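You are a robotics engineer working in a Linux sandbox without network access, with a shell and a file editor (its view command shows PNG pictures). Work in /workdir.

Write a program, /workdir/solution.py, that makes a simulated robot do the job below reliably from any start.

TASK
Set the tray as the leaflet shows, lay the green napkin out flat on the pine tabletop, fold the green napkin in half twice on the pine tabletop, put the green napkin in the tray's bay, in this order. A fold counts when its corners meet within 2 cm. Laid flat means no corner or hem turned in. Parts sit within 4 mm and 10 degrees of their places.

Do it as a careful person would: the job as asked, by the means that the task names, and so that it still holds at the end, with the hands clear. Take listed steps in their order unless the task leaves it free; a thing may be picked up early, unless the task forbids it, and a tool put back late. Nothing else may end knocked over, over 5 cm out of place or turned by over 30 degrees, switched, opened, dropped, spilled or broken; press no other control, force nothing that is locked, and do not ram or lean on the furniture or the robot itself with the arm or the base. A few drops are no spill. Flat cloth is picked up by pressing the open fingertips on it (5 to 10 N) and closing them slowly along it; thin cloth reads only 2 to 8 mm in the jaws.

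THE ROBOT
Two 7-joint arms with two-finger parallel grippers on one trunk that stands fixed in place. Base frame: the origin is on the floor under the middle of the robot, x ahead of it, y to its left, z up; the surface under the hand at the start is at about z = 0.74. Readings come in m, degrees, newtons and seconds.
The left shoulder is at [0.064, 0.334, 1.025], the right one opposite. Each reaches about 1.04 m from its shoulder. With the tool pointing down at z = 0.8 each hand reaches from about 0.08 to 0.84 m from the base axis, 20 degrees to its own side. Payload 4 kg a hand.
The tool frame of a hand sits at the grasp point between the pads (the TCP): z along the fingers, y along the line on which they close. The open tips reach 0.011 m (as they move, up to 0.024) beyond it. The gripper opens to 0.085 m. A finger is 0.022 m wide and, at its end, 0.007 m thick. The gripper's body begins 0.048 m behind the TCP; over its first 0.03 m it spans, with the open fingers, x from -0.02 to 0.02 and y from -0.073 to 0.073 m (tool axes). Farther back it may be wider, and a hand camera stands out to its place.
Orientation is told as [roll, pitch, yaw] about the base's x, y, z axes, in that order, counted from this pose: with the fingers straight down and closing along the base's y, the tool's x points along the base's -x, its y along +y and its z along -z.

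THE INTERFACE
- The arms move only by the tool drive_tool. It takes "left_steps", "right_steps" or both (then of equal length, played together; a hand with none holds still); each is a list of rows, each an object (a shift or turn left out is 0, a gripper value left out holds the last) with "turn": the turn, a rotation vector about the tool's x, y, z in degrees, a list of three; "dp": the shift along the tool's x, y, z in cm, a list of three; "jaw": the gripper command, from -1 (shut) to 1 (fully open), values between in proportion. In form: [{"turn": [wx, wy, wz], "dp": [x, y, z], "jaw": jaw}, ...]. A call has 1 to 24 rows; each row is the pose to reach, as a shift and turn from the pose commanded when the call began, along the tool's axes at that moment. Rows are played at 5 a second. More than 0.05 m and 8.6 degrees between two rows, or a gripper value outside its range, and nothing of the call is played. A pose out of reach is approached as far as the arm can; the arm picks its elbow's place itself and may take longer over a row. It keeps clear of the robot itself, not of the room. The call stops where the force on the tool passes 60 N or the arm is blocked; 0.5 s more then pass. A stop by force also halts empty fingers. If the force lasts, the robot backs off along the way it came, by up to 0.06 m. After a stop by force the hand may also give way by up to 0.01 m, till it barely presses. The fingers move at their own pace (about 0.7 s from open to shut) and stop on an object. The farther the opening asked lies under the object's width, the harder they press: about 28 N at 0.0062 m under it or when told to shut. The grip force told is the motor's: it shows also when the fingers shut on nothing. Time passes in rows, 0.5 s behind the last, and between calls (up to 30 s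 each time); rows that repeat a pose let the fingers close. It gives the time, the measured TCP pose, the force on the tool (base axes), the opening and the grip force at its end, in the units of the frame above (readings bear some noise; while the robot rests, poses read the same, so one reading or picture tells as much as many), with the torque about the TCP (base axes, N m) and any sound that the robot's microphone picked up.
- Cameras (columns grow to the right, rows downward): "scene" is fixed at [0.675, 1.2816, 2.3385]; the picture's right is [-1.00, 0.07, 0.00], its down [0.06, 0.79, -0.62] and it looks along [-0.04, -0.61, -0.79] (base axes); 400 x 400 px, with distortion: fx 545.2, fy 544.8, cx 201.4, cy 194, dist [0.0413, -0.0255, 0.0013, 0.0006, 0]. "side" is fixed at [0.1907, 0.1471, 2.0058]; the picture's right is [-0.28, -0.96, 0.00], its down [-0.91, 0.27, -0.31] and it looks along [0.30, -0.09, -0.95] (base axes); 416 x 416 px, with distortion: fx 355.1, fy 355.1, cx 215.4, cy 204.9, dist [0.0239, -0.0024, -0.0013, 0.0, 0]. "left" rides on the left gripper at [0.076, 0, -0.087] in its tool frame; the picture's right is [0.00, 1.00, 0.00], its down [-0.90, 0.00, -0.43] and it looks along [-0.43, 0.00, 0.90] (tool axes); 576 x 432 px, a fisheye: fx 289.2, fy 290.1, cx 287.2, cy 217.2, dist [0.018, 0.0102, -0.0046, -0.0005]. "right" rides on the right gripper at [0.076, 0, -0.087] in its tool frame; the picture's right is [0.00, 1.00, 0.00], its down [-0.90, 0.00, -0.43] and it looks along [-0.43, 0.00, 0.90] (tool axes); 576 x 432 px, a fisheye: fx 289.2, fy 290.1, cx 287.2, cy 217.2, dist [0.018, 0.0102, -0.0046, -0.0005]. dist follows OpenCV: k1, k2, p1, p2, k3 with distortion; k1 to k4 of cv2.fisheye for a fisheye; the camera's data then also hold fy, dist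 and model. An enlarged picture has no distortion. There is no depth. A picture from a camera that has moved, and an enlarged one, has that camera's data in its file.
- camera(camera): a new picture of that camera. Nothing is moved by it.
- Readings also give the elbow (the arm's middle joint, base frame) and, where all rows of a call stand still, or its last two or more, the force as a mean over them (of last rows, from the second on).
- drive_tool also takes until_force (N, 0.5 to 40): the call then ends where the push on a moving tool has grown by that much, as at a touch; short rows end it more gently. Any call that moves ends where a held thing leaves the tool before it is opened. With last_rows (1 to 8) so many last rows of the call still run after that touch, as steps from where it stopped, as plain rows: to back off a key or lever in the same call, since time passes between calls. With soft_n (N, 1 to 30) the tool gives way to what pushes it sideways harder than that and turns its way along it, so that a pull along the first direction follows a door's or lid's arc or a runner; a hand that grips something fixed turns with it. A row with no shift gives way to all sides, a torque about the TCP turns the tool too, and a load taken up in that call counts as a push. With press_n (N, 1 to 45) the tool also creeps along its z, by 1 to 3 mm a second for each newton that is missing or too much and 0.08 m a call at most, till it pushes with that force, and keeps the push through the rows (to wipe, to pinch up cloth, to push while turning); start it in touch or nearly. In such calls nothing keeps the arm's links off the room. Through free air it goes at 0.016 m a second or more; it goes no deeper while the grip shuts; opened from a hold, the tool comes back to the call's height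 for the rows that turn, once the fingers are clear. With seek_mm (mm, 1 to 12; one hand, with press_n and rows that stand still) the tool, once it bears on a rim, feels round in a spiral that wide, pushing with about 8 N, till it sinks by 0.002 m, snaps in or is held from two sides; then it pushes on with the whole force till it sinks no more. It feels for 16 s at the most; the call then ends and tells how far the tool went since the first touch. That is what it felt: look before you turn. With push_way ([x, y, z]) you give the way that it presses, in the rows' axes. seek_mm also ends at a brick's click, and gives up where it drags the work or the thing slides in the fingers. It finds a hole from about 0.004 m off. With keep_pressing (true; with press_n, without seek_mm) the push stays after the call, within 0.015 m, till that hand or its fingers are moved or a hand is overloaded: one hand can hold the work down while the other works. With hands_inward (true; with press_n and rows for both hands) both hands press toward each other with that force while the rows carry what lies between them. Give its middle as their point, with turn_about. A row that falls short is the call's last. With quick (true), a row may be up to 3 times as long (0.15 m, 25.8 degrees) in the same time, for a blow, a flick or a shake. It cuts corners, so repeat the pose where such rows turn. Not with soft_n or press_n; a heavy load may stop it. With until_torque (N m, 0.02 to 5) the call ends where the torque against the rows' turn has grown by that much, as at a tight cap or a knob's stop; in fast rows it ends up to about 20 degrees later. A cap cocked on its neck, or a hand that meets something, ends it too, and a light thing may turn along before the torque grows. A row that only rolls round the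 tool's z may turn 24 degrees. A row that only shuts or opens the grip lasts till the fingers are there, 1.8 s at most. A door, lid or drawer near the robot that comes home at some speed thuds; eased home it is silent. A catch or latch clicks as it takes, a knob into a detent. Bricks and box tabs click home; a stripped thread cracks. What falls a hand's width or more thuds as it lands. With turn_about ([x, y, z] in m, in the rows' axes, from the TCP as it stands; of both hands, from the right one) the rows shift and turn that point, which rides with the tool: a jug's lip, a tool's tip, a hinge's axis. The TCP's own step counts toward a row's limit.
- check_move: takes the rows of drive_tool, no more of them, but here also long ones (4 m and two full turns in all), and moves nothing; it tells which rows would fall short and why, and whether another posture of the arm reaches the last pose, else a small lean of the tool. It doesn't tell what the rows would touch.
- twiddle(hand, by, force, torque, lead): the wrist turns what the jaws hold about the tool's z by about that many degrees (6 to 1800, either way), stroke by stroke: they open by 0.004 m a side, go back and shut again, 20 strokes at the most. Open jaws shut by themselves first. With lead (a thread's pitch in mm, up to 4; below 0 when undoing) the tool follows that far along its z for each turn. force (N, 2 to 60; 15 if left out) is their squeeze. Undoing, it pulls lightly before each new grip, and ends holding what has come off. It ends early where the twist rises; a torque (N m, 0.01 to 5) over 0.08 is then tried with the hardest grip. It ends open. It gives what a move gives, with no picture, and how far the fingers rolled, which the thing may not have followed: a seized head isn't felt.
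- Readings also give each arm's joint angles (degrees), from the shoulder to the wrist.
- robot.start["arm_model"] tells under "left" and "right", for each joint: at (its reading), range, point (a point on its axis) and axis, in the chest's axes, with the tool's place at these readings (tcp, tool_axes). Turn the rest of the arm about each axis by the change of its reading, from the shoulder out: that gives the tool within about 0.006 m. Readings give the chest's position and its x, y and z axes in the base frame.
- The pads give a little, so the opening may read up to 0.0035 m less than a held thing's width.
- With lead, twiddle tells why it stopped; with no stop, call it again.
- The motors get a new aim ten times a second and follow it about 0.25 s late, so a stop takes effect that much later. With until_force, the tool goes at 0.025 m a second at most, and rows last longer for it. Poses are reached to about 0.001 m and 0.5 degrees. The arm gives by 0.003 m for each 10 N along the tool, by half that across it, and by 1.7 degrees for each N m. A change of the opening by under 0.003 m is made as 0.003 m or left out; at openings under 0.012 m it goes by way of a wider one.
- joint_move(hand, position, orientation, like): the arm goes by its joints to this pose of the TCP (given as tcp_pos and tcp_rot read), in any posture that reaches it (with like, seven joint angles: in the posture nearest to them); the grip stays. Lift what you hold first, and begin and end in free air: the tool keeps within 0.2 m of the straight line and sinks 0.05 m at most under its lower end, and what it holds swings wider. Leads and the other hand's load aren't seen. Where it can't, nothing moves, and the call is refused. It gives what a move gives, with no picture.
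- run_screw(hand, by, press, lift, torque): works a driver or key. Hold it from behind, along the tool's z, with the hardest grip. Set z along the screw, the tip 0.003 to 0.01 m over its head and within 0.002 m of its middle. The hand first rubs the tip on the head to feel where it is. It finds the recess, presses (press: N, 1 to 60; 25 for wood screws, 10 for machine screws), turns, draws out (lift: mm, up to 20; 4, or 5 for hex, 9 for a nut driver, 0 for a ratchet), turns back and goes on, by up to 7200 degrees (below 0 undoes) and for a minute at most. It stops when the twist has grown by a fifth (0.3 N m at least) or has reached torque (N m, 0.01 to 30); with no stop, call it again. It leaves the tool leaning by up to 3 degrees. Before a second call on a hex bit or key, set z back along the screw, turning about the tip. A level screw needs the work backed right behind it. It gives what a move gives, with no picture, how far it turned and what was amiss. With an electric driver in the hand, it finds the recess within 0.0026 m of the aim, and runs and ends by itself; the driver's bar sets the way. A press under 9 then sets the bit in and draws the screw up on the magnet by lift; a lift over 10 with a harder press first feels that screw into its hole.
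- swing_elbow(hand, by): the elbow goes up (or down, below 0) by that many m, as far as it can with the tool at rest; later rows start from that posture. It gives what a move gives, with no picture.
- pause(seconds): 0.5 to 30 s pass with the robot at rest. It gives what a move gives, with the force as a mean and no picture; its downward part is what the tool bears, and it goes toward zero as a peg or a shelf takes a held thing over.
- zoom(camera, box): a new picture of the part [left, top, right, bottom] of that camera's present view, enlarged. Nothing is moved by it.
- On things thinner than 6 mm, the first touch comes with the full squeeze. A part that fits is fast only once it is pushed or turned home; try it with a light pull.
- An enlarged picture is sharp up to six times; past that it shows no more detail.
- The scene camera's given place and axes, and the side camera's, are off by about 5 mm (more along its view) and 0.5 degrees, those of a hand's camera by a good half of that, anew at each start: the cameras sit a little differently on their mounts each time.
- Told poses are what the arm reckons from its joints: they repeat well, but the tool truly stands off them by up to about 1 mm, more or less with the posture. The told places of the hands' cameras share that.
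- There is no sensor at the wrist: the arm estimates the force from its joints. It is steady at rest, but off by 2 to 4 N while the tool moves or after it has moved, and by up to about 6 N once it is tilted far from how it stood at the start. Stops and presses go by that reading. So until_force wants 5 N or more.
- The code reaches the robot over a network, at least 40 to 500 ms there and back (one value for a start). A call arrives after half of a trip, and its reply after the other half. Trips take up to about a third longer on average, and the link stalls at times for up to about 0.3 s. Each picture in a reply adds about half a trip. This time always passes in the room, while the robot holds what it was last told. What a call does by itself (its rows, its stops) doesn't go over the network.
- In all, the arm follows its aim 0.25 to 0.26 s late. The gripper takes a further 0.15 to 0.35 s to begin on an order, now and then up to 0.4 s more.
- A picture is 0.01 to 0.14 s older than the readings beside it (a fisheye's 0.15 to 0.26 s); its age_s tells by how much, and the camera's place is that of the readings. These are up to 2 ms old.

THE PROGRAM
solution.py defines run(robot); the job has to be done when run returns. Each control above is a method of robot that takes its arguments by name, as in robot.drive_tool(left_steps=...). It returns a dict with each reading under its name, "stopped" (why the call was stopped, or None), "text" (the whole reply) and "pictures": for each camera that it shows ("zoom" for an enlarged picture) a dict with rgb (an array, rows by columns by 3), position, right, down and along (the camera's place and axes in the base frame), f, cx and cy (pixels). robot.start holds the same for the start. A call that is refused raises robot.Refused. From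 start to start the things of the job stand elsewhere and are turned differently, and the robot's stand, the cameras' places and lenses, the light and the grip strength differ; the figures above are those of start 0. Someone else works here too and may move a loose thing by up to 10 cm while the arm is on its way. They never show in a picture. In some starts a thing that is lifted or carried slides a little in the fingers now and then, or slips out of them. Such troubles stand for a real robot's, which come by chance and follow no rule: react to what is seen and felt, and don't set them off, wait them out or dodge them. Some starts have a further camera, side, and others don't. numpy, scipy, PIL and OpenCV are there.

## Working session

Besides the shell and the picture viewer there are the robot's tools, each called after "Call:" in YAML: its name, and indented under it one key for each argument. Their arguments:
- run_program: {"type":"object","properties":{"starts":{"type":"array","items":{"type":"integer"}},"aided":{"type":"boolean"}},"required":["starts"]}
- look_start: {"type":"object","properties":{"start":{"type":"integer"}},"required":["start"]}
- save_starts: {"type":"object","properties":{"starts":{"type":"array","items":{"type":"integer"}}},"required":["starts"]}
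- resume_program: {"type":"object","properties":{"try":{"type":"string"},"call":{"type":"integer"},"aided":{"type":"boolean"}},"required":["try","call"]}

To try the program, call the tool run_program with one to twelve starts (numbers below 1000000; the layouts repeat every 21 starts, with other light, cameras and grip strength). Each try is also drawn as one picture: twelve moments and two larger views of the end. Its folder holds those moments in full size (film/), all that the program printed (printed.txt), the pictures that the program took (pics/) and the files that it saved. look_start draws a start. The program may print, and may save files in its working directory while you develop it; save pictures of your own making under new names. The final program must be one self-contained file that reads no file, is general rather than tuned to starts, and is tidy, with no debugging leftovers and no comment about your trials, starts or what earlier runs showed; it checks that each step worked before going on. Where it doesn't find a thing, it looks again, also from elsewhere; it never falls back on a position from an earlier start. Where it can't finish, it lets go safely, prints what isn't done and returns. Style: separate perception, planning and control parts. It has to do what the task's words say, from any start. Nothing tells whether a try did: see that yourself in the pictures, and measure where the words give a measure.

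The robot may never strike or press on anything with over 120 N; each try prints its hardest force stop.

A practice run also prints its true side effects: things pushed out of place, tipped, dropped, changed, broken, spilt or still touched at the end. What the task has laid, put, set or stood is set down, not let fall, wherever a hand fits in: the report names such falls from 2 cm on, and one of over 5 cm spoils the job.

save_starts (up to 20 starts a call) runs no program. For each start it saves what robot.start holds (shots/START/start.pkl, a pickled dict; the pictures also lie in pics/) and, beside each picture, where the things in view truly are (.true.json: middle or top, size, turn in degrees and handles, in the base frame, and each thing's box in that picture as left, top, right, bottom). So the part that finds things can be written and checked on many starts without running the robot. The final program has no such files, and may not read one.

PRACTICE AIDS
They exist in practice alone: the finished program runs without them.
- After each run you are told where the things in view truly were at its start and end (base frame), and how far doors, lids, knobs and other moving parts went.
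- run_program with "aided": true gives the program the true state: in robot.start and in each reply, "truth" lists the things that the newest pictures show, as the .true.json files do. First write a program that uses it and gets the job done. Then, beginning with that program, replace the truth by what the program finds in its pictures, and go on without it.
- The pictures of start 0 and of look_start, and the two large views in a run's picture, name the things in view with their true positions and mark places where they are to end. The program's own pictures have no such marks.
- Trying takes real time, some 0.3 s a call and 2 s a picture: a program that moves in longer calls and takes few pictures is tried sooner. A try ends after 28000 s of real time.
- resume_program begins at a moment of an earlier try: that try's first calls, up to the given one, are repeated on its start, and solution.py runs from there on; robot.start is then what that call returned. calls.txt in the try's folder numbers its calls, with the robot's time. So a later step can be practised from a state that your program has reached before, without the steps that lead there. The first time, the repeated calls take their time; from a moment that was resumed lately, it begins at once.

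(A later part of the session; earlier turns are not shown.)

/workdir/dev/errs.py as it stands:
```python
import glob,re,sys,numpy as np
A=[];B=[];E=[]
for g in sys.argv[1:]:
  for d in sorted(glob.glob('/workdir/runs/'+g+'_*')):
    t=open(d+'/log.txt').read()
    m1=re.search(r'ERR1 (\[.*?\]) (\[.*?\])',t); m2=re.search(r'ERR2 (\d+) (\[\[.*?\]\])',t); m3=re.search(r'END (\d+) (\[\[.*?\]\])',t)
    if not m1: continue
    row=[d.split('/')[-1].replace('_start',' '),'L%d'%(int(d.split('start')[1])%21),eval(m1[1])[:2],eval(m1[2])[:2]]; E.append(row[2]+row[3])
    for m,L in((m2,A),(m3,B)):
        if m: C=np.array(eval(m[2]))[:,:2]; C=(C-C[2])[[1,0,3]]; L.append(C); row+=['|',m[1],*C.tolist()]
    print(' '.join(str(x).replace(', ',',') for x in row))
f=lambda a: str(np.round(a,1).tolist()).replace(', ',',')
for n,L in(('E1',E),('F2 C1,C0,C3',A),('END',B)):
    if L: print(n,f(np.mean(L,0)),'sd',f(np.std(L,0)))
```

View /workdir/dev/a.png

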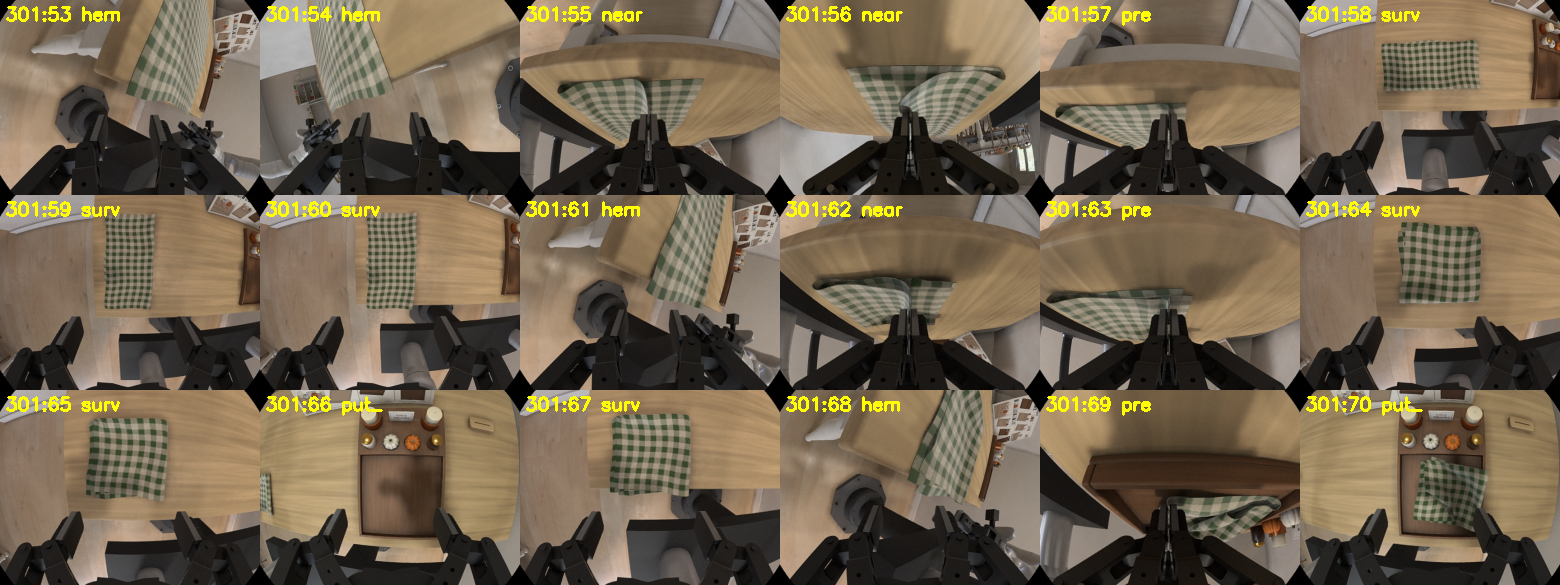

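```bash
cd /workdir; for n in 044 045 046 047 048 049 050 051; do ls -d runs/${n}_* >/dev/null 2>&1 && python dev/errs.py $n 2>/dev/null; done
```

```text
044 2129 L8 [-9,12] [19,7] | 23 [4,-19] [-2,3] [4,-15] | 22 [20,10] [2,0] [11,4]
044 2131 L10 [1,7] [11,-2] | 10 [-4,-8] [-1,2] [4,-2] | 12 [10,1] [0,2] [-2,1]
044 2132 L11 [-4,-3] [-5,-11] | 15 [-9,4] [4,11] [-5,0] | 14 [1,-9] [-3,4] [5,-7]
044 2133 L12 [-9,8] [9,0] | 19 [-3,-7] [3,11] [2,1] | 16 [12,1] [-4,3] [2,1]
044 2134 L13 [3,-4] [0,-9] | 11 [-9,1] [-3,5] [-10,3] | 13 [-2,-8] [0,-3] [-2,-13]
044 2135 L14 [2,2] [12,-6] | 17 [-10,-8] [5,0] [-1,-4] | 13 [12,-4] [2,5] [1,-1]
044 2136 L15 [-3,0] [8,-5] | 12 [-6,-6] [5,-2] [1,-12] | 16 [12,-3] [11,4] [16,0]
044 2137 L16 [-3,4] [19,-2] | 15 [-6,-15] [-2,-1] [-2,-8] | 14 [14,-2] [3,-2] [5,-6]
044 2138 L17 [2,-4] [9,-8] | 15 [-8,-9] [7,-10] [0,-13] | 16 [9,-4] [11,10] [12,2]
044 2139 L18 [-5,8] [12,0] | 16 [-3,-11] [0,5] [1,-5] | 15 [12,1] [-3,-2] [3,-2]
044 2140 L19 [-5,0] [5,-5] | 14 [-5,-5] [-2,3] [-6,-10] | 12 [9,-3] [3,-1] [11,-5]
E1 [-2.7,2.7,9.0,-3.7] sd [4.1,5.2,6.8,4.8]
F2 C1,C0,C3 [[-5.4,-7.5],[1.3,2.5],[-1.1,-5.9]] sd [[3.8,6.2],[3.4,5.7],[4.2,5.8]]
END [[9.9,-1.8],[2.0,1.8],[5.6,-2.4]] sd [[5.7,4.9],[4.8,3.7],[5.8,4.7]]
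046 2141 L20 [-3,1] [11,-6] | 29 [3,10] [-21,-6] [-2,13] | 142 [17,-13] [2,15] [54,124]
046 2142 L0 [-8,0] [5,-5]
046 2143 L1 [-3,-3] [2,-11]
046 2144 L2 [-2,-5] [3,-14] | 67 [66,1] [40,-8] [38,0] | 178 [-102,-146] [-107,-121] [-56,-33]
046 2145 L3 [-1,1] [7,-4] | 24 [3,9] [-13,-9] [-11,-6] | 26 [10,-6] [-8,13] [-9,11]
046 2146 L4 [-3,-1] [3,-8]
046 2147 L5 [-3,1] [6,-5] | 15 [3,7] [0,-8] [3,-2] | 18 [9,-6] [-6,-2] [-9,-3]
046 2148 L6 [-7,5] [7,-4] | 23 [11,8] [-6,4] [7,23] | 123 [7,-12] [3,2] [61,98]
046 2149 L7 [9,7] [6,-10] | 182 [-81,157] [5,6] [7,-2] | 149 [105,95] [4,-5] [-5,-6]
046 2150 L8 [-3,-3] [4,-3] | 20 [13,-4] [3,-10] [1,-5]
046 2152 L10 [-6,4] [3,-4] | 11 [3,0] [-5,-8] [0,1] | 13 [1,-3] [-7,5] [-10,4]
046 2154 L12 [-8,0] [5,-4] | 17 [2,7] [3,-10] [4,0] | 19 [12,-10] [-8,-8] [-8,-7]
E1 [-3.2,0.6,5.2,-6.5] sd [4.3,3.3,2.4,3.3]
F2 C1,C0,C3 [[2.6,21.7],[0.7,-5.4],[5.2,2.4]] sd [[35.3,48.1],[16.0,5.7],[12.7,8.9]]
END [[7.4,-12.6],[-15.9,-12.6],[2.2,23.5]] sd [[52.0,60.8],[34.8,41.7],[35.5,52.3]]
047 2155 L13 [5,-3] [9,-8] | 14 [-8,-10] [-3,-10] [-8,-11] | 16 [13,-5] [15,-1] [13,-9]
047 2156 L14 [2,3] [13,-5] | 13 [-7,-11] [-7,-5] [-12,-5] | 16 [12,-5] [12,-5] [8,-14]
047 2157 L15 [-8,4] [8,-2] | 15 [-5,-9] [-6,7] [-5,-2] | 15 [12,-1] [-2,-6] [6,-7]
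047 2158 L16 [6,4] [8,-6] | 13 [-9,-7] [0,-13] [-1,-9] | 21 [13,-4] [20,8] [9,-5]
047 2160 L18 [1,4] [9,-4] | 13 [-8,-7] [-7,-6] [-7,-10] | 14 [8,-7] [12,-7] [9,-10]
047 2163 L0 [-3,-2] [5,-10] | 13 [-10,-4] [-7,7] [-12,-2] | 16 [7,-6] [0,-4] [4,-15]
047 2164 L1 [1,-5] [3,-15] | 18 [-14,-2] [-5,1] [-16,-6] | 21 [2,-16] [3,-5] [6,-20]
047 2165 L2 [-1,-1] [5,-10] | 23 [-11,-4] [-8,-7] [-13,-20] | 22 [6,-10] [12,-6] [14,-17]
047 2170 L7 [6,4] [12,-13] | 22 [-17,-12] [-8,-7] [-11,0] | 24 [17,-17] [11,-3] [2,-12]
047 2171 L8 [-4,-4] [4,-3] | 15 [-6,-1] [4,2] [-7,-8] | 14 [-3,-8] [-2,2] [8,-10]
047 2175 L12 [1,-1] [3,-10] | 16 [-12,-1] [-10,1] [-15,-4] | 21 [5,-11] [5,-11] [10,-19]
047 2191 L7 [2,4] [4,-6] | 11 [-7,-5] [-8,-2] [-9,-5] | 10 [6,-5] [7,-6] [6,-7]
E1 [0.7,0.6,6.9,-7.7] sd [4.0,3.4,3.3,3.9]
F2 C1,C0,C3 [[-9.5,-6.1],[-5.4,-2.7],[-9.7,-6.8]] sd [[3.4,3.7],[3.8,6.1],[4.1,5.1]]
END [[8.2,-7.9],[7.8,-3.7],[7.9,-12.1]] sd [[5.3,4.6],[6.8,4.7],[3.3,4.7]]
048 2205 L0 [-10,-3] [2,-7] | 17 [-7,-2] [5,10] [-3,-5] | 14 [6,-3] [1,8] [10,-3]
048 2206 L1 [-9,-3] [-1,-7] | 17 [-7,1] [6,4] [-4,-10] | 14 [1,-7] [1,6] [9,-6]
048 2208 L3 [-11,0] [1,-7] | 15 [-7,0] [6,7] [-1,-6] | 13 [4,-5] [1,8] [8,-2]
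048 2209 L4 [-11,3] [-1,-3] | 17 [-4,0] [10,2] [7,-13] | 15 [1,-3] [-1,9] [10,9]
048 2212 L7 [-5,2] [0,-3] | 15 [-6,0] [8,6] [5,-3] | 12 [-1,-4] [0,8] [-1,4]
048 2213 L8 [-13,-6] [2,-4] | 18 [-5,-2] [7,9] [-2,-6] | 16 [3,-5] [-2,7] [10,-3]
048 2215 L10 [-6,-2] [-3,-7] | 13 [-7,4] [6,4] [-3,-4] | 16 [-2,-9] [1,7] [8,-7]
048 2217 L12 [-7,-3] [2,-9] | 22 [-9,-3] [12,4] [1,-9] | 23 [6,-12] [0,11] [11,-3]
048 2219 L14 [-7,-4] [-4,-10] | 16 [-9,5] [5,10] [-5,-3] | 15 [1,-7] [0,6] [8,-6]
048 2220 L15 [-8,3] [-1,-6] | 17 [-7,1] [6,1] [5,-11] | 14 [-1,-7] [0,7] [8,4]
048 2221 L16 [-8,1] [-2,-5] | 20 [-7,3] [11,0] [4,-14] | 17 [-2,-6] [-4,11] [10,3]
048 2223 L18 [-7,0] [-2,-6] | 13 [-6,2] [0,4] [-6,-9] | 13 [0,-5] [-1,1] [8,-8]
E1 [-8.5,-1.0,-0.6,-6.2] sd [2.3,2.8,1.9,2.1]
F2 C1,C0,C3 [[-6.8,0.8],[6.8,5.1],[-0.2,-7.8]] sd [[1.4,2.3],[3.1,3.2],[4.2,3.6]]
END [[1.3,-6.1],[-0.3,7.4],[8.2,-1.5]] sd [[2.7,2.5],[1.4,2.5],[3.0,5.1]]
049 2231 L5 [-11,0] [2,-7] | 50 [-6,-3] [-37,-5] [-41,-13] | 55 [6,-4] [3,-36] [8,-53]
049 2232 L6 [-1,4] [8,-6] | 9 [-7,-6] [-3,2] [-3,-4] | 14 [13,-4] [6,-4] [9,-6]
049 2233 L7 [-3,-1] [8,-7] | 13 [-8,-6] [-6,6] [-9,-3] | 14 [10,-3] [0,-4] [9,-10]
049 2235 L9 [-4,2] [8,-5] | 13 [-6,-8] [-2,5] [-7,-5] | 11 [8,-4] [3,0] [4,-8]
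049 2237 L11 [-9,-1] [7,-6] | 16 [-6,-8] [3,5] [-3,-9] | 16 [11,-3] [-4,2] [9,-3]
049 2239 L13 [0,-1] [2,-7] | 11 [-7,-1] [-3,1] [-10,-4] | 14 [5,-4] [6,3] [7,-11]
049 2242 L16 [-2,0] [8,-7] | 14 [-8,-7] [-3,3] [-13,1] | 28 [16,0] [7,-1] [5,-26]
049 2243 L17 [-5,0] [1,-8] | 14 [-8,-1] [1,1] [-4,-12] | 12 [3,-6] [1,2] [11,-3]
049 2245 L19 [-1,1] [10,-6] | 12 [-7,-9] [-6,1] [-8,-8] | 14 [13,-3] [6,-3] [10,-9]
049 2246 L20 [-11,2] [7,-5] | 17 [-5,-7] [-2,1] [-6,-15] | 13 [10,-1] [2,1] [11,-6]
E1 [-4.7,0.6,6.1,-6.4] sd [4.0,1.6,3.0,0.9]
F2 C1,C0,C3 [[-6.8,-5.6],[-5.8,2.0],[-10.4,-7.2]] sd [[1.0,2.8],[10.7,3.0],[10.6,4.8]]
END [[9.5,-3.2],[3.0,-4.0],[8.3,-13.5]] sd [[3.8,1.6],[3.3,10.9],[2.2,14.6]]
050 2228 L2 [-1,-4] [6,-8] | 14 [-8,-6] [-1,6] [-8,-3] | 15 [7,-5] [-4,-2] [3,-14]
050 2231 L5 [-1,-1] [4,-13] | 16 [-15,-4] [-4,1] [-14,-2] | 17 [7,-10] [2,0] [7,-14]
050 2238 L12 [1,2] [8,-6] | 11 [-7,-8] [-6,2] [-6,-2] | 12 [12,0] [5,-1] [7,-6]
050 2242 L16 [-4,6] [5,-3] | 9 [-4,-6] [-5,3] [-7,-2] | 12 [7,-1] [3,-2] [7,-9]
050 2247 L0 [1,-6] [-5,-14] | 15 [-14,4] [-3,3] [-14,2] | 20 [-3,-13] [-3,-2] [-2,-20]
050 2248 L1 [-4,-3] [5,-8] | 13 [-9,-3] [-1,7] [-12,-1] | 14 [5,-10] [-2,-3] [2,-14]
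050 2250 L3 [1,-2] [4,-18] | 20 [-17,-4] [-4,-2] [-16,-3] | 22 [18,-11] [18,2] [15,-16]
050 2251 L4 [0,0] [3,-6] | 10 [-10,-1] [-2,2] [-7,-6] | 12 [4,-8] [2,0] [11,-5]
050 2255 L8 [-11,2] [15,-2] | 18 [-3,-15] [-7,2] [-7,-15] | 21 [21,1] [6,-6] [20,-7]
050 2261 L14 [1,-3] [5,-10] | 14 [-11,-5] [0,4] [-6,-3] | 11 [8,-6] [2,1] [5,-9]
E1 [-1.7,-0.9,5.0,-8.8] sd [3.6,3.3,4.6,4.8]
F2 C1,C0,C3 [[-9.8,-4.8],[-3.3,2.8],[-9.7,-3.5]] sd [[4.4,4.6],[2.2,2.4],[3.7,4.3]]
END [[8.6,-6.3],[2.9,-1.3],[7.5,-11.4]] sd [[6.6,4.7],[5.9,2.1],[6.1,4.7]]
051 2269 L1 [4,0] [10,-3] | 9 [-6,-7] [1,-2] [-2,-6] | 11 [12,-3] [9,6] [8,-4]
051 2270 L2 [-3,7] [12,-2] | 15 [-4,-12] [-1,3] [-2,0] | 18 [15,2] [1,-1] [-1,-5]
051 2271 L3 [-8,4] [15,-2] | 16 [-8,-10] [2,2] [3,-12] | 15 [15,-3] [2,4] [12,6]
051 2272 L4 [-2,1] [13,-5] | 13 [-10,-8] [1,-1] [-2,-8] | 13 [12,-5] [4,4] [9,0]
051 2274 L6 [-4,7] [14,-1] | 18 [-4,-14] [-6,5] [-3,-2] | 17 [17,1] [3,-4] [9,-4]
051 2275 L7 [7,3] [3,-5] | 12 [-9,-2] [1,-9] [-3,-5] | 18 [10,-5] [15,9] [6,-4]
051 2276 L8 [0,-2] [11,-2] | 12 [-11,-4] [1,-3] [-1,-8] | 16 [15,-4] [14,8] [15,0]
051 2278 L10 [-3,6] [3,-2] | 10 [-4,-2] [1,5] [1,-5]
051 2280 L12 [2,1] [1,-7] | 8 [-8,-2] [-3,-1] [-6,-5] | 12 [6,-6] [6,-1] [9,-9]
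051 2282 L14 [0,3] [10,-5] | 12 [-5,-9] [-4,3] [-6,-3] | 11 [11,-3] [3,-5] [6,-7]
051 2284 L16 [2,2] [9,-4] | 10 [-10,-3] [-2,-3] [-4,-4] | 11 [7,-8] [8,1] [3,-8]
E1 [-0.5,2.9,9.2,-3.5] sd [4.0,2.8,4.5,1.8]
F2 C1,C0,C3 [[-7.2,-6.6],[-0.8,-0.1],[-2.3,-5.3]] sd [[2.6,4.1],[2.5,4.0],[2.6,3.1]]
END [[12.0,-3.4],[6.5,2.1],[7.6,-3.5]] sd [[3.4,2.9],[4.7,4.6],[4.2,4.2]]
```

```bash
cd /workdir; cat dev/errs.py dev/t89.py dev/t92.py dev/t93.py; cat src/p4_napkin.py; cat src/r1_arms.py
```

```text
import glob,re,sys,numpy as np
A=[];B=[];E=[]
for g in sys.argv[1:]:
  for d in sorted(glob.glob('/workdir/runs/'+g+'_*')):
    t=open(d+'/log.txt').read()
    m1=re.search(r'ERR1 (\[.*?\]) (\[.*?\])',t); m2=re.search(r'ERR2 (\d+) (\[\[.*?\]\])',t); m3=re.search(r'END (\d+) (\[\[.*?\]\])',t)
    if not m1: continue
    row=[d.split('/')[-1].replace('_start',' '),'L%d'%(int(d.split('start')[1])%21),eval(m1[1])[:2],eval(m1[2])[:2]]; E.append(row[2]+row[3])
    for m,L in((m2,A),(m3,B)):
        if m: C=np.array(eval(m[2]))[:,:2]; C=(C-C[2])[[1,0,3]]; L.append(C); row+=['|',m[1],*C.tolist()]
    print(' '.join(str(x).replace(', ',',') for x in row))
f=lambda a: str(np.round(a,1).tolist()).replace(', ',',')
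for n,L in(('E1',E),('F2 C1,C0,C3',A),('END',B)):
    if L: print(n,f(np.mean(L,0)),'sd',f(np.std(L,0)))
from lib import *
def tn(r):
    o=[o for o in r['truth'] if o['name']=='green napkin']; return np.array(o[0]['own_corners']) if o else None
f=lambda a: str(mm(a)).replace(' ','')
for n in sys.argv[1:]:
  for d in sorted(glob.glob('/workdir/runs/%s_*'%n)):
    d=os.path.basename(d); R=recs(d); pre=[i for i,r in enumerate(R) if r['tag']=='pre' and r['cam']=='left']
    if len(pre)<2: continue
    i=pre[0]; h=max(j for j in range(i) if R[j]['tag']=='hem'); H,N,P,Q=tn(R[h]),tn(R[i-1]),tn(R[i]),tn(R[i+1])
    if any(x is None for x in (H,N,P,Q)): continue
    st=R[i]['st']
    print(d[-4:],'w',mm([H[0,1]-H[1,1],N[0,1]-N[1,1],P[0,1]-P[1,1],Q[0,1]-Q[1,1],Q[3,1]-Q[2,1]]),'pre',f(P[3]-P[0]),f(P[2]-P[1]),'low',f((P-N)[3,:2]),f((P-N)[2,:2]),'rel C0,C1,C2,C3',*[f(x) for x in (Q-P)[:,:2]],'post',f((Q[3]-Q[0])[:2]),f((Q[2]-Q[1])[:2]))
from lib import *
import re
def tn(r):
    o=[o for o in r['truth'] if o['name']=='green napkin']; return np.array(o[0]['own_corners']) if o else None
rows=[]
for n in sys.argv[1:]:
  for d in sorted(glob.glob('/workdir/runs/%s_*'%n)):
    d=os.path.basename(d); R=recs(d); near=[i for i,r in enumerate(R) if r['tag']=='near']
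    if len(near)<2: continue
    i=near[1]; h=max(j for j in range(i) if R[j]['tag']=='hem'); H,N=tn(R[h]),tn(R[i])
    if H is None or N is None: continue
    sh,sn=R[h]['st'],R[i]['st']
    C=[l.split() for l in open('/workdir/runs/'+d+'/calls.txt')]; T={int(c[0]):float(c[1]) for c in C if c[0].isdigit()}
    a,b=R[h]['n'],R[i]['n']; 
    sl=(H[0]-sh['left_tcp_pos'])[1]-(N[0]-sn['left_tcp_pos'])[1]; sr=-(H[1]-sh['right_tcp_pos'])[1]+(N[1]-sn['right_tcp_pos'])[1]
    rows.append((sl+sr,d[:3],d[-4:],'L%d'%(int(d.split('start')[1])%21),'slip',mm([sl,sr]),'dsp',mm(sn['left_tcp_pos'][1]-sn['right_tcp_pos'][1]-sh['left_tcp_pos'][1]+sh['right_tcp_pos'][1]),'w',mm([H[0,1]-H[1,1],N[0,1]-N[1,1]]),np.round(np.diff([T[k] for k in range(a,b+1)]),1).tolist(),np.round(sh['left_joint angles']).astype(int)[[2,4,5]].tolist(),np.round(sn['left_joint angles']).astype(int)[[2,4,5]].tolist(),'Fy',sn['left_force'][1],sn['right_force'][1]))
for r in sorted(rows,key=lambda r:r[0]): print(' '.join(str(x).replace(', ',',') for x in r[1:]))
from lib import *
import re
def tn(r):
    o=[o for o in r['truth'] if o['name']=='green napkin']; return np.array(o[0]['own_corners']) if o else None
f=lambda a: str(mm(a)).replace(' ','')
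rows=[]
for n in sys.argv[1:]:
  for d in sorted(glob.glob('/workdir/runs/%s_*'%n)):
    d=os.path.basename(d); R=recs(d); pre=[i for i,r in enumerate(R) if r['tag']=='pre' and r['cam']=='left']
    if len(pre)<2: continue
    i=pre[0]; h=max(j for j in range(i) if R[j]['tag']=='hem'); H,N,P,Q=tn(R[h]),tn(R[i-1]),tn(R[i]),tn(R[i+1])
    t=open('/workdir/runs/'+d+'/log.txt').read(); m=re.search(r'FL dy (\S+) sk (\S+) cy (\S+) cs (\S+)',t); dy,sk,cy,cs=map(float,m.groups())
    def shape(C): return mm([(C[3,1]+C[2,1]-C[0,1]-C[1,1])/2,C[0,0]-C[1,0],C[3,0]-C[2,0]])
    e0,e1=(Q[3]-Q[0])[:2]*1000,(Q[2]-Q[1])[:2]*1000
    rows.append((dy,sk,cy,cs,*e0,*e1,int(n),*shape(H),*shape(N)))
    print(d[:3],d[-4:],'L%d'%(int(d.split('start')[1])%21),dy,sk,cy,cs,'H',shape(H),'N',shape(N),'lowshift',f((N-H)[3,:2]),f((N-H)[2,:2]),'E',np.round(e0).astype(int),np.round(e1).astype(int),'skewerr',round((e0[0]-e1[0])/2),'y',round((e0[1]+e1[1])/2))
pickle.dump(rows,open('f1.pk','wb'))
A=np.array(rows); dy,sk=A[:,0],A[:,1]; X=np.c_[dy-dy.mean(),sk-sk.mean(),A[:,8]==48,A[:,8]==49,A[:,8]==50,A[:,8]==51]
for nm,y in (('skew',(A[:,4]-A[:,6])/2),('x',(A[:,4]+A[:,6])/2),('y',(A[:,5]+A[:,7])/2)):
    b=np.linalg.lstsq(X,y,rcond=None)[0]; print(nm,np.round(b,2),'res',round(np.std(y-X@b),1),'raw',round(y.std(),1))


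@dataclass(frozen=True, eq=False)
class Sheet:
    """The napkin as it lies: a rectangle and the points seen on its outline."""
    frame: Frame
    half: np.ndarray
    outline: np.ndarray

    @property
    def middle(self):
        return self.frame.point((0, 0), TABLE_Z)

    def corner(self, ahead, left):
        """A corner, where the last stretches of its two sides meet."""
        inward = self.half - self.frame.local(self.outline) * [ahead, left]
        ends = [inward[(abs(inward[:, k] - 0.006) < 0.021) & (abs(inward[:, 1 - k] - 0.04) < 0.03), k] for k in (0, 1)]
        return self.frame.point((self.half - [np.percentile(end, 20) if len(end) > 20 else 0 for end in ends]) * [ahead, left], TABLE_Z)

    def ragged(self):
        """How far the outline strays from the rectangle, as it does at a corner or hem that is turned in."""
        return abs((abs(self.frame.local(self.outline)) - self.half).max(1)).max()

    def is_flat(self, size):
        """Whether it has its full size and all its corners."""
        tips = [norm(self.outline - self.corner(*signs)[:2]).min() for signs in product((-1, 1), repeat=2)]
        return abs(2 * self.half - size).max() < 0.024 and self.ragged() < 0.028 and max(tips) < 0.014

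    def mismatch(self, size):
        """About how far the corners of a fold along x are apart. Its longer layer exceeds the size by half of that."""
        return norm(np.maximum(2 * self.half - size, 0) * [2, 1])


def napkin_cover(picture, cells, cell, near_edge):
    """Which cells the napkin covers and which are in view. Its green checks tell it from everything else, and its
    cream ones from the tabletop round it. Overexposed pine looks green and is left out; so is what is grey, dark or
    glaring beyond the table's edge."""
    def nearby(values, mask):
        return cv2.blur(values * mask, (81, 81)) / (cv2.blur(np.float32(mask), (81, 81)) + 1e-3)

    def closed(mask, width):
        return cv2.morphologyEx(np.uint8(mask), cv2.MORPH_CLOSE, cv2.getStructuringElement(cv2.MORPH_ELLIPSE, (width, width)))

    seen = picture.sees(cells)
    tint, shade, glare, pale = (picture.sample(image, cells) for image in (picture.tint, picture.shade, picture.glare, picture.tinged(CREAM_TINT)))
    green = tint @ GREENNESS * seen * (picture.sample(picture.headroom, cells) > 0.1)
    checks = ndimage.binary_opening((green > 0.12) & (tint[..., 0] < -0.1) & (tint[..., 1] > -0.15), iterations=2)
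    close_by = ndimage.distance_transform_edt(~checks) * cell < 1.6 * CHECK_SIDE
    on_table = seen & (cells[..., 0] > near_edge + 0.004)
    cream = on_table & (pale > 0.55 * nearby(pale, on_table & checks) + 0.45 * nearby(np.clip(pale, 0, 0.8), on_table & ~close_by))
    clothlike = (tint[..., 1] > -0.19) & (shade > nearby(shade, checks & on_table) - 0.35) & (glare < 0.3)
    cover = ndimage.binary_opening(close_by & (cream | ((green > 0.06) & (on_table | clothlike))), iterations=2)
    cover = ndimage.binary_propagation(checks & cover, mask=closed(cover, 7))
    patches, count = ndimage.label(closed(cover, 33))
    sizes = np.bincount(patches[checks], minlength=count + 1)
    return ndimage.binary_fill_holes((patches == sizes.argmax()) & (patches > 0)), seen


def find_napkin(picture, centre, half, near_edge):
    """The napkin, or as much of it as lies within a level square; or None."""
    cell = 0.001
    cells = Frame(*centre[:2], 0).point(grid((-half, half), (-half, half), cell), centre[2])
    cover, seen = napkin_cover(picture, cells, cell, near_edge)
    if cover.sum() * cell ** 2 < 0.004:
        return None
    rim = cover & ~ndimage.binary_erosion(cover)
    outline = cells[rim & ndimage.binary_erosion(seen, iterations=5)][:, :2]
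    if len(outline) < 100:
        return None

    def sides(turn):
        """For each side of a rectangle so turned, its distance from the centre and how many points lie on it."""
        reaches = (outline - centre[:2]) @ unit(turn + np.r_[0:360:90])[:, :2].T
        bins = np.arange(-1.5 * half, 1.5 * half, cell)
        counts = ndimage.gaussian_filter1d(np.array([np.histogram(reach, bins)[0] for reach in reaches.T], float), 2)
        counts *= bins[1:] > reaches.max(0)[:, None] - 0.04
        return bins[counts.argmax(1)] + cell, counts.max(1)

    turn = max(np.r_[-45:45:1.5], key=lambda turn: sides(turn)[1].sum())
    turn = max(turn + np.r_[-1.5:1.6:0.25], key=lambda turn: sides(turn)[1].sum())
    reach = sides(turn)[0]
    frame = Frame(*Frame(*centre[:2], turn).point((reach[:2] - reach[2:]) / 2, 0)[:2], turn)
    return Sheet(frame, (reach[:2] + reach[2:]) / 2, outline)


# ======================================================================================================
# Control
# ======================================================================================================

class Arms:
    """Moves the hands through poses and takes pictures with their cameras."""

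    def __init__(self, robot):
        self.robot = robot
        self.reading = robot.start
        self.heading = dict.fromkeys(HANDS, 0.0)
        self.camera = {hand: Camera(np.zeros(6)) for hand in HANDS}

    def call(self, control, **arguments):
        try:
            return getattr(self.robot, control)(**arguments)
        except self.robot.Refused as refusal:
            raise Trouble(f'{control} was refused: {refusal}') from None

    def pose(self, hand):
        axes = Rot.from_euler('xyz', self.reading[hand + '_tcp_rot'], degrees=True).as_matrix() * [-1, 1, -1]
        return pose_of(self.reading[hand + '_tcp_pos'], axes, self.heading[hand])

    def gap(self, hand):
        return self.reading[hand + '_finger_gap']

    def grips(self, hand):
        return self.reading[hand + '_grasp_force'] > 12

    def stopped(self):
        return self.reading['stopped'] or ''

    def lost(self):
        return 'held thing' in self.stopped()

    def play(self, paths, gap=None, **options):
        """Plays rows of poses, in as many calls as they need, up to the first stop."""
        base = {hand: self.pose(hand) for hand in paths}
        jaw = {} if gap is None else {'jaw': float(np.clip(2 * gap / FULL_GAP - 1, -1, 1))}
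        count = len(next(iter(paths.values())))
        for rows in np.array_split(np.arange(count), -(-count // 24)):
            steps = {}
            for hand, path in paths.items():
                back = tool_axes(base[hand]).T
                steps[hand + '_steps'] = [
                    dict(dp=(100 * back @ (path[row][:3] - base[hand][:3])).tolist(),
                         turn=Rot.from_matrix(back @ tool_axes(path[row])).as_rotvec(degrees=True).tolist(), **jaw)
                    for row in rows]
                self.heading[hand] = (base[hand][3] + path[rows[-1]][3]) / 2
                base[hand] = path[rows[-1]]
            self.reading = self.call('drive_tool', **steps, **options)
            for hand in paths:
                self.heading[hand] = self.pose(hand)[3]
                if options:
                    base[hand] = self.pose(hand)
            if self.stopped() or any(norm((self.pose(hand) - base[hand])[:3]) > 0.02 for hand in paths):
                break

    def move(self, goals, gap=None, step=0.04, hold=0, **options):
        """Takes hands through poses: {hand: pose or poses}, or a list of such with one pose a hand. It ends early,
        without complaint, at a touch that the options ask for or, unless a gap is set, where a held thing is lost."""
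        if isinstance(goals, list):
            goals = {hand: [goal[hand] for goal in goals] for hand in goals[0]}
        goals = {hand: np.atleast_2d(goal) for hand, goal in goals.items()}
        paths = smooth_paths({hand: self.pose(hand) for hand in goals}, goals, step, hold)
        for _ in range(4):
            self.play(paths, gap, **options)
            if gap is None or not self.lost():
                break
            done = np.argmin(sum(norm((path - self.pose(hand)) / [1, 1, 1, 300, 300, 300]) for hand, path in paths.items()))
            paths = {hand: path[done:] for hand, path in paths.items()}
        for hand, goal in goals.items():
            if norm((self.pose(hand) - goal[-1])[:3]) > 0.015 and not (options or self.lost()):
                raise Trouble(f'the {hand} hand fell short of its goal: {self.stopped() or "out of reach"}')

    def shift(self, hands, offset, **options):
        self.move({hand: shifted(self.pose(hand), offset) for hand in hands}, **options)

    def wait(self, hands, rows, gap=None, **options):
        self.play({hand: [self.pose(hand)] * rows for hand in hands}, gap, **options)

    def shut(self, hands):
        for rows in (3, 1, 1, 1):
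            self.wait(hands, rows, 0.0)
            if not self.stopped() and all(self.grips(hand) for hand in hands):
                return

    def reseat(self, hand, q):
        """Goes to a pose in free air by the joints, so that the elbow ends up and the wrist unwound; failing that, in a line."""
        turn = Rot.from_matrix(tool_axes(q) * [-1, 1, -1]).as_euler('xyz', degrees=True)
        try:
            self.reading = self.call('joint_move', hand=hand, position=q[:3].tolist(), orientation=turn.tolist(),
                                     like=posture(hand, q)[0].tolist())
            self.heading[hand] = q[3]
        except Trouble:
            self.move({hand: q}, hold=1)
            self.raise_elbow(hand)

    def raise_elbow(self, hand, tolerance=0.06):
        if norm(self.reading[hand + '_elbow'] - elbow_of(hand, self.pose(hand))) > tolerance:
            self.reading = self.call('swing_elbow', hand=hand, by=0.2)

    def look(self, hand):
        return self._picture(hand, self.call('camera', camera=hand)['pictures'][hand])

    def zoom(self, hand, points):
        """An enlarged picture of the part of the hand camera's view that holds the points."""
        axes = tool_axes(self.pose(hand)) @ CAMERA_AXES
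        view = self._picture(hand, {**self.robot.start['pictures'][hand], **dict(zip(('right', 'down', 'along'), axes.T))})
        pixels = view.project(np.reshape(points, (-1, 3)))
        half = np.clip(np.ptp(pixels, axis=0).max() / 2, 20, view.height / 2)
        middle = np.clip((pixels.min(0) + pixels.max(0)) / 2, half, [view.width - half, view.height - half])
        return self._picture(hand, self.call('zoom', camera=hand, box=np.r_[middle - half, middle + half].tolist())['pictures']['zoom'])

    def _picture(self, hand, data):
        return Picture(data, self.camera[hand], self.pose(hand)[:3], self.gap(hand))
```

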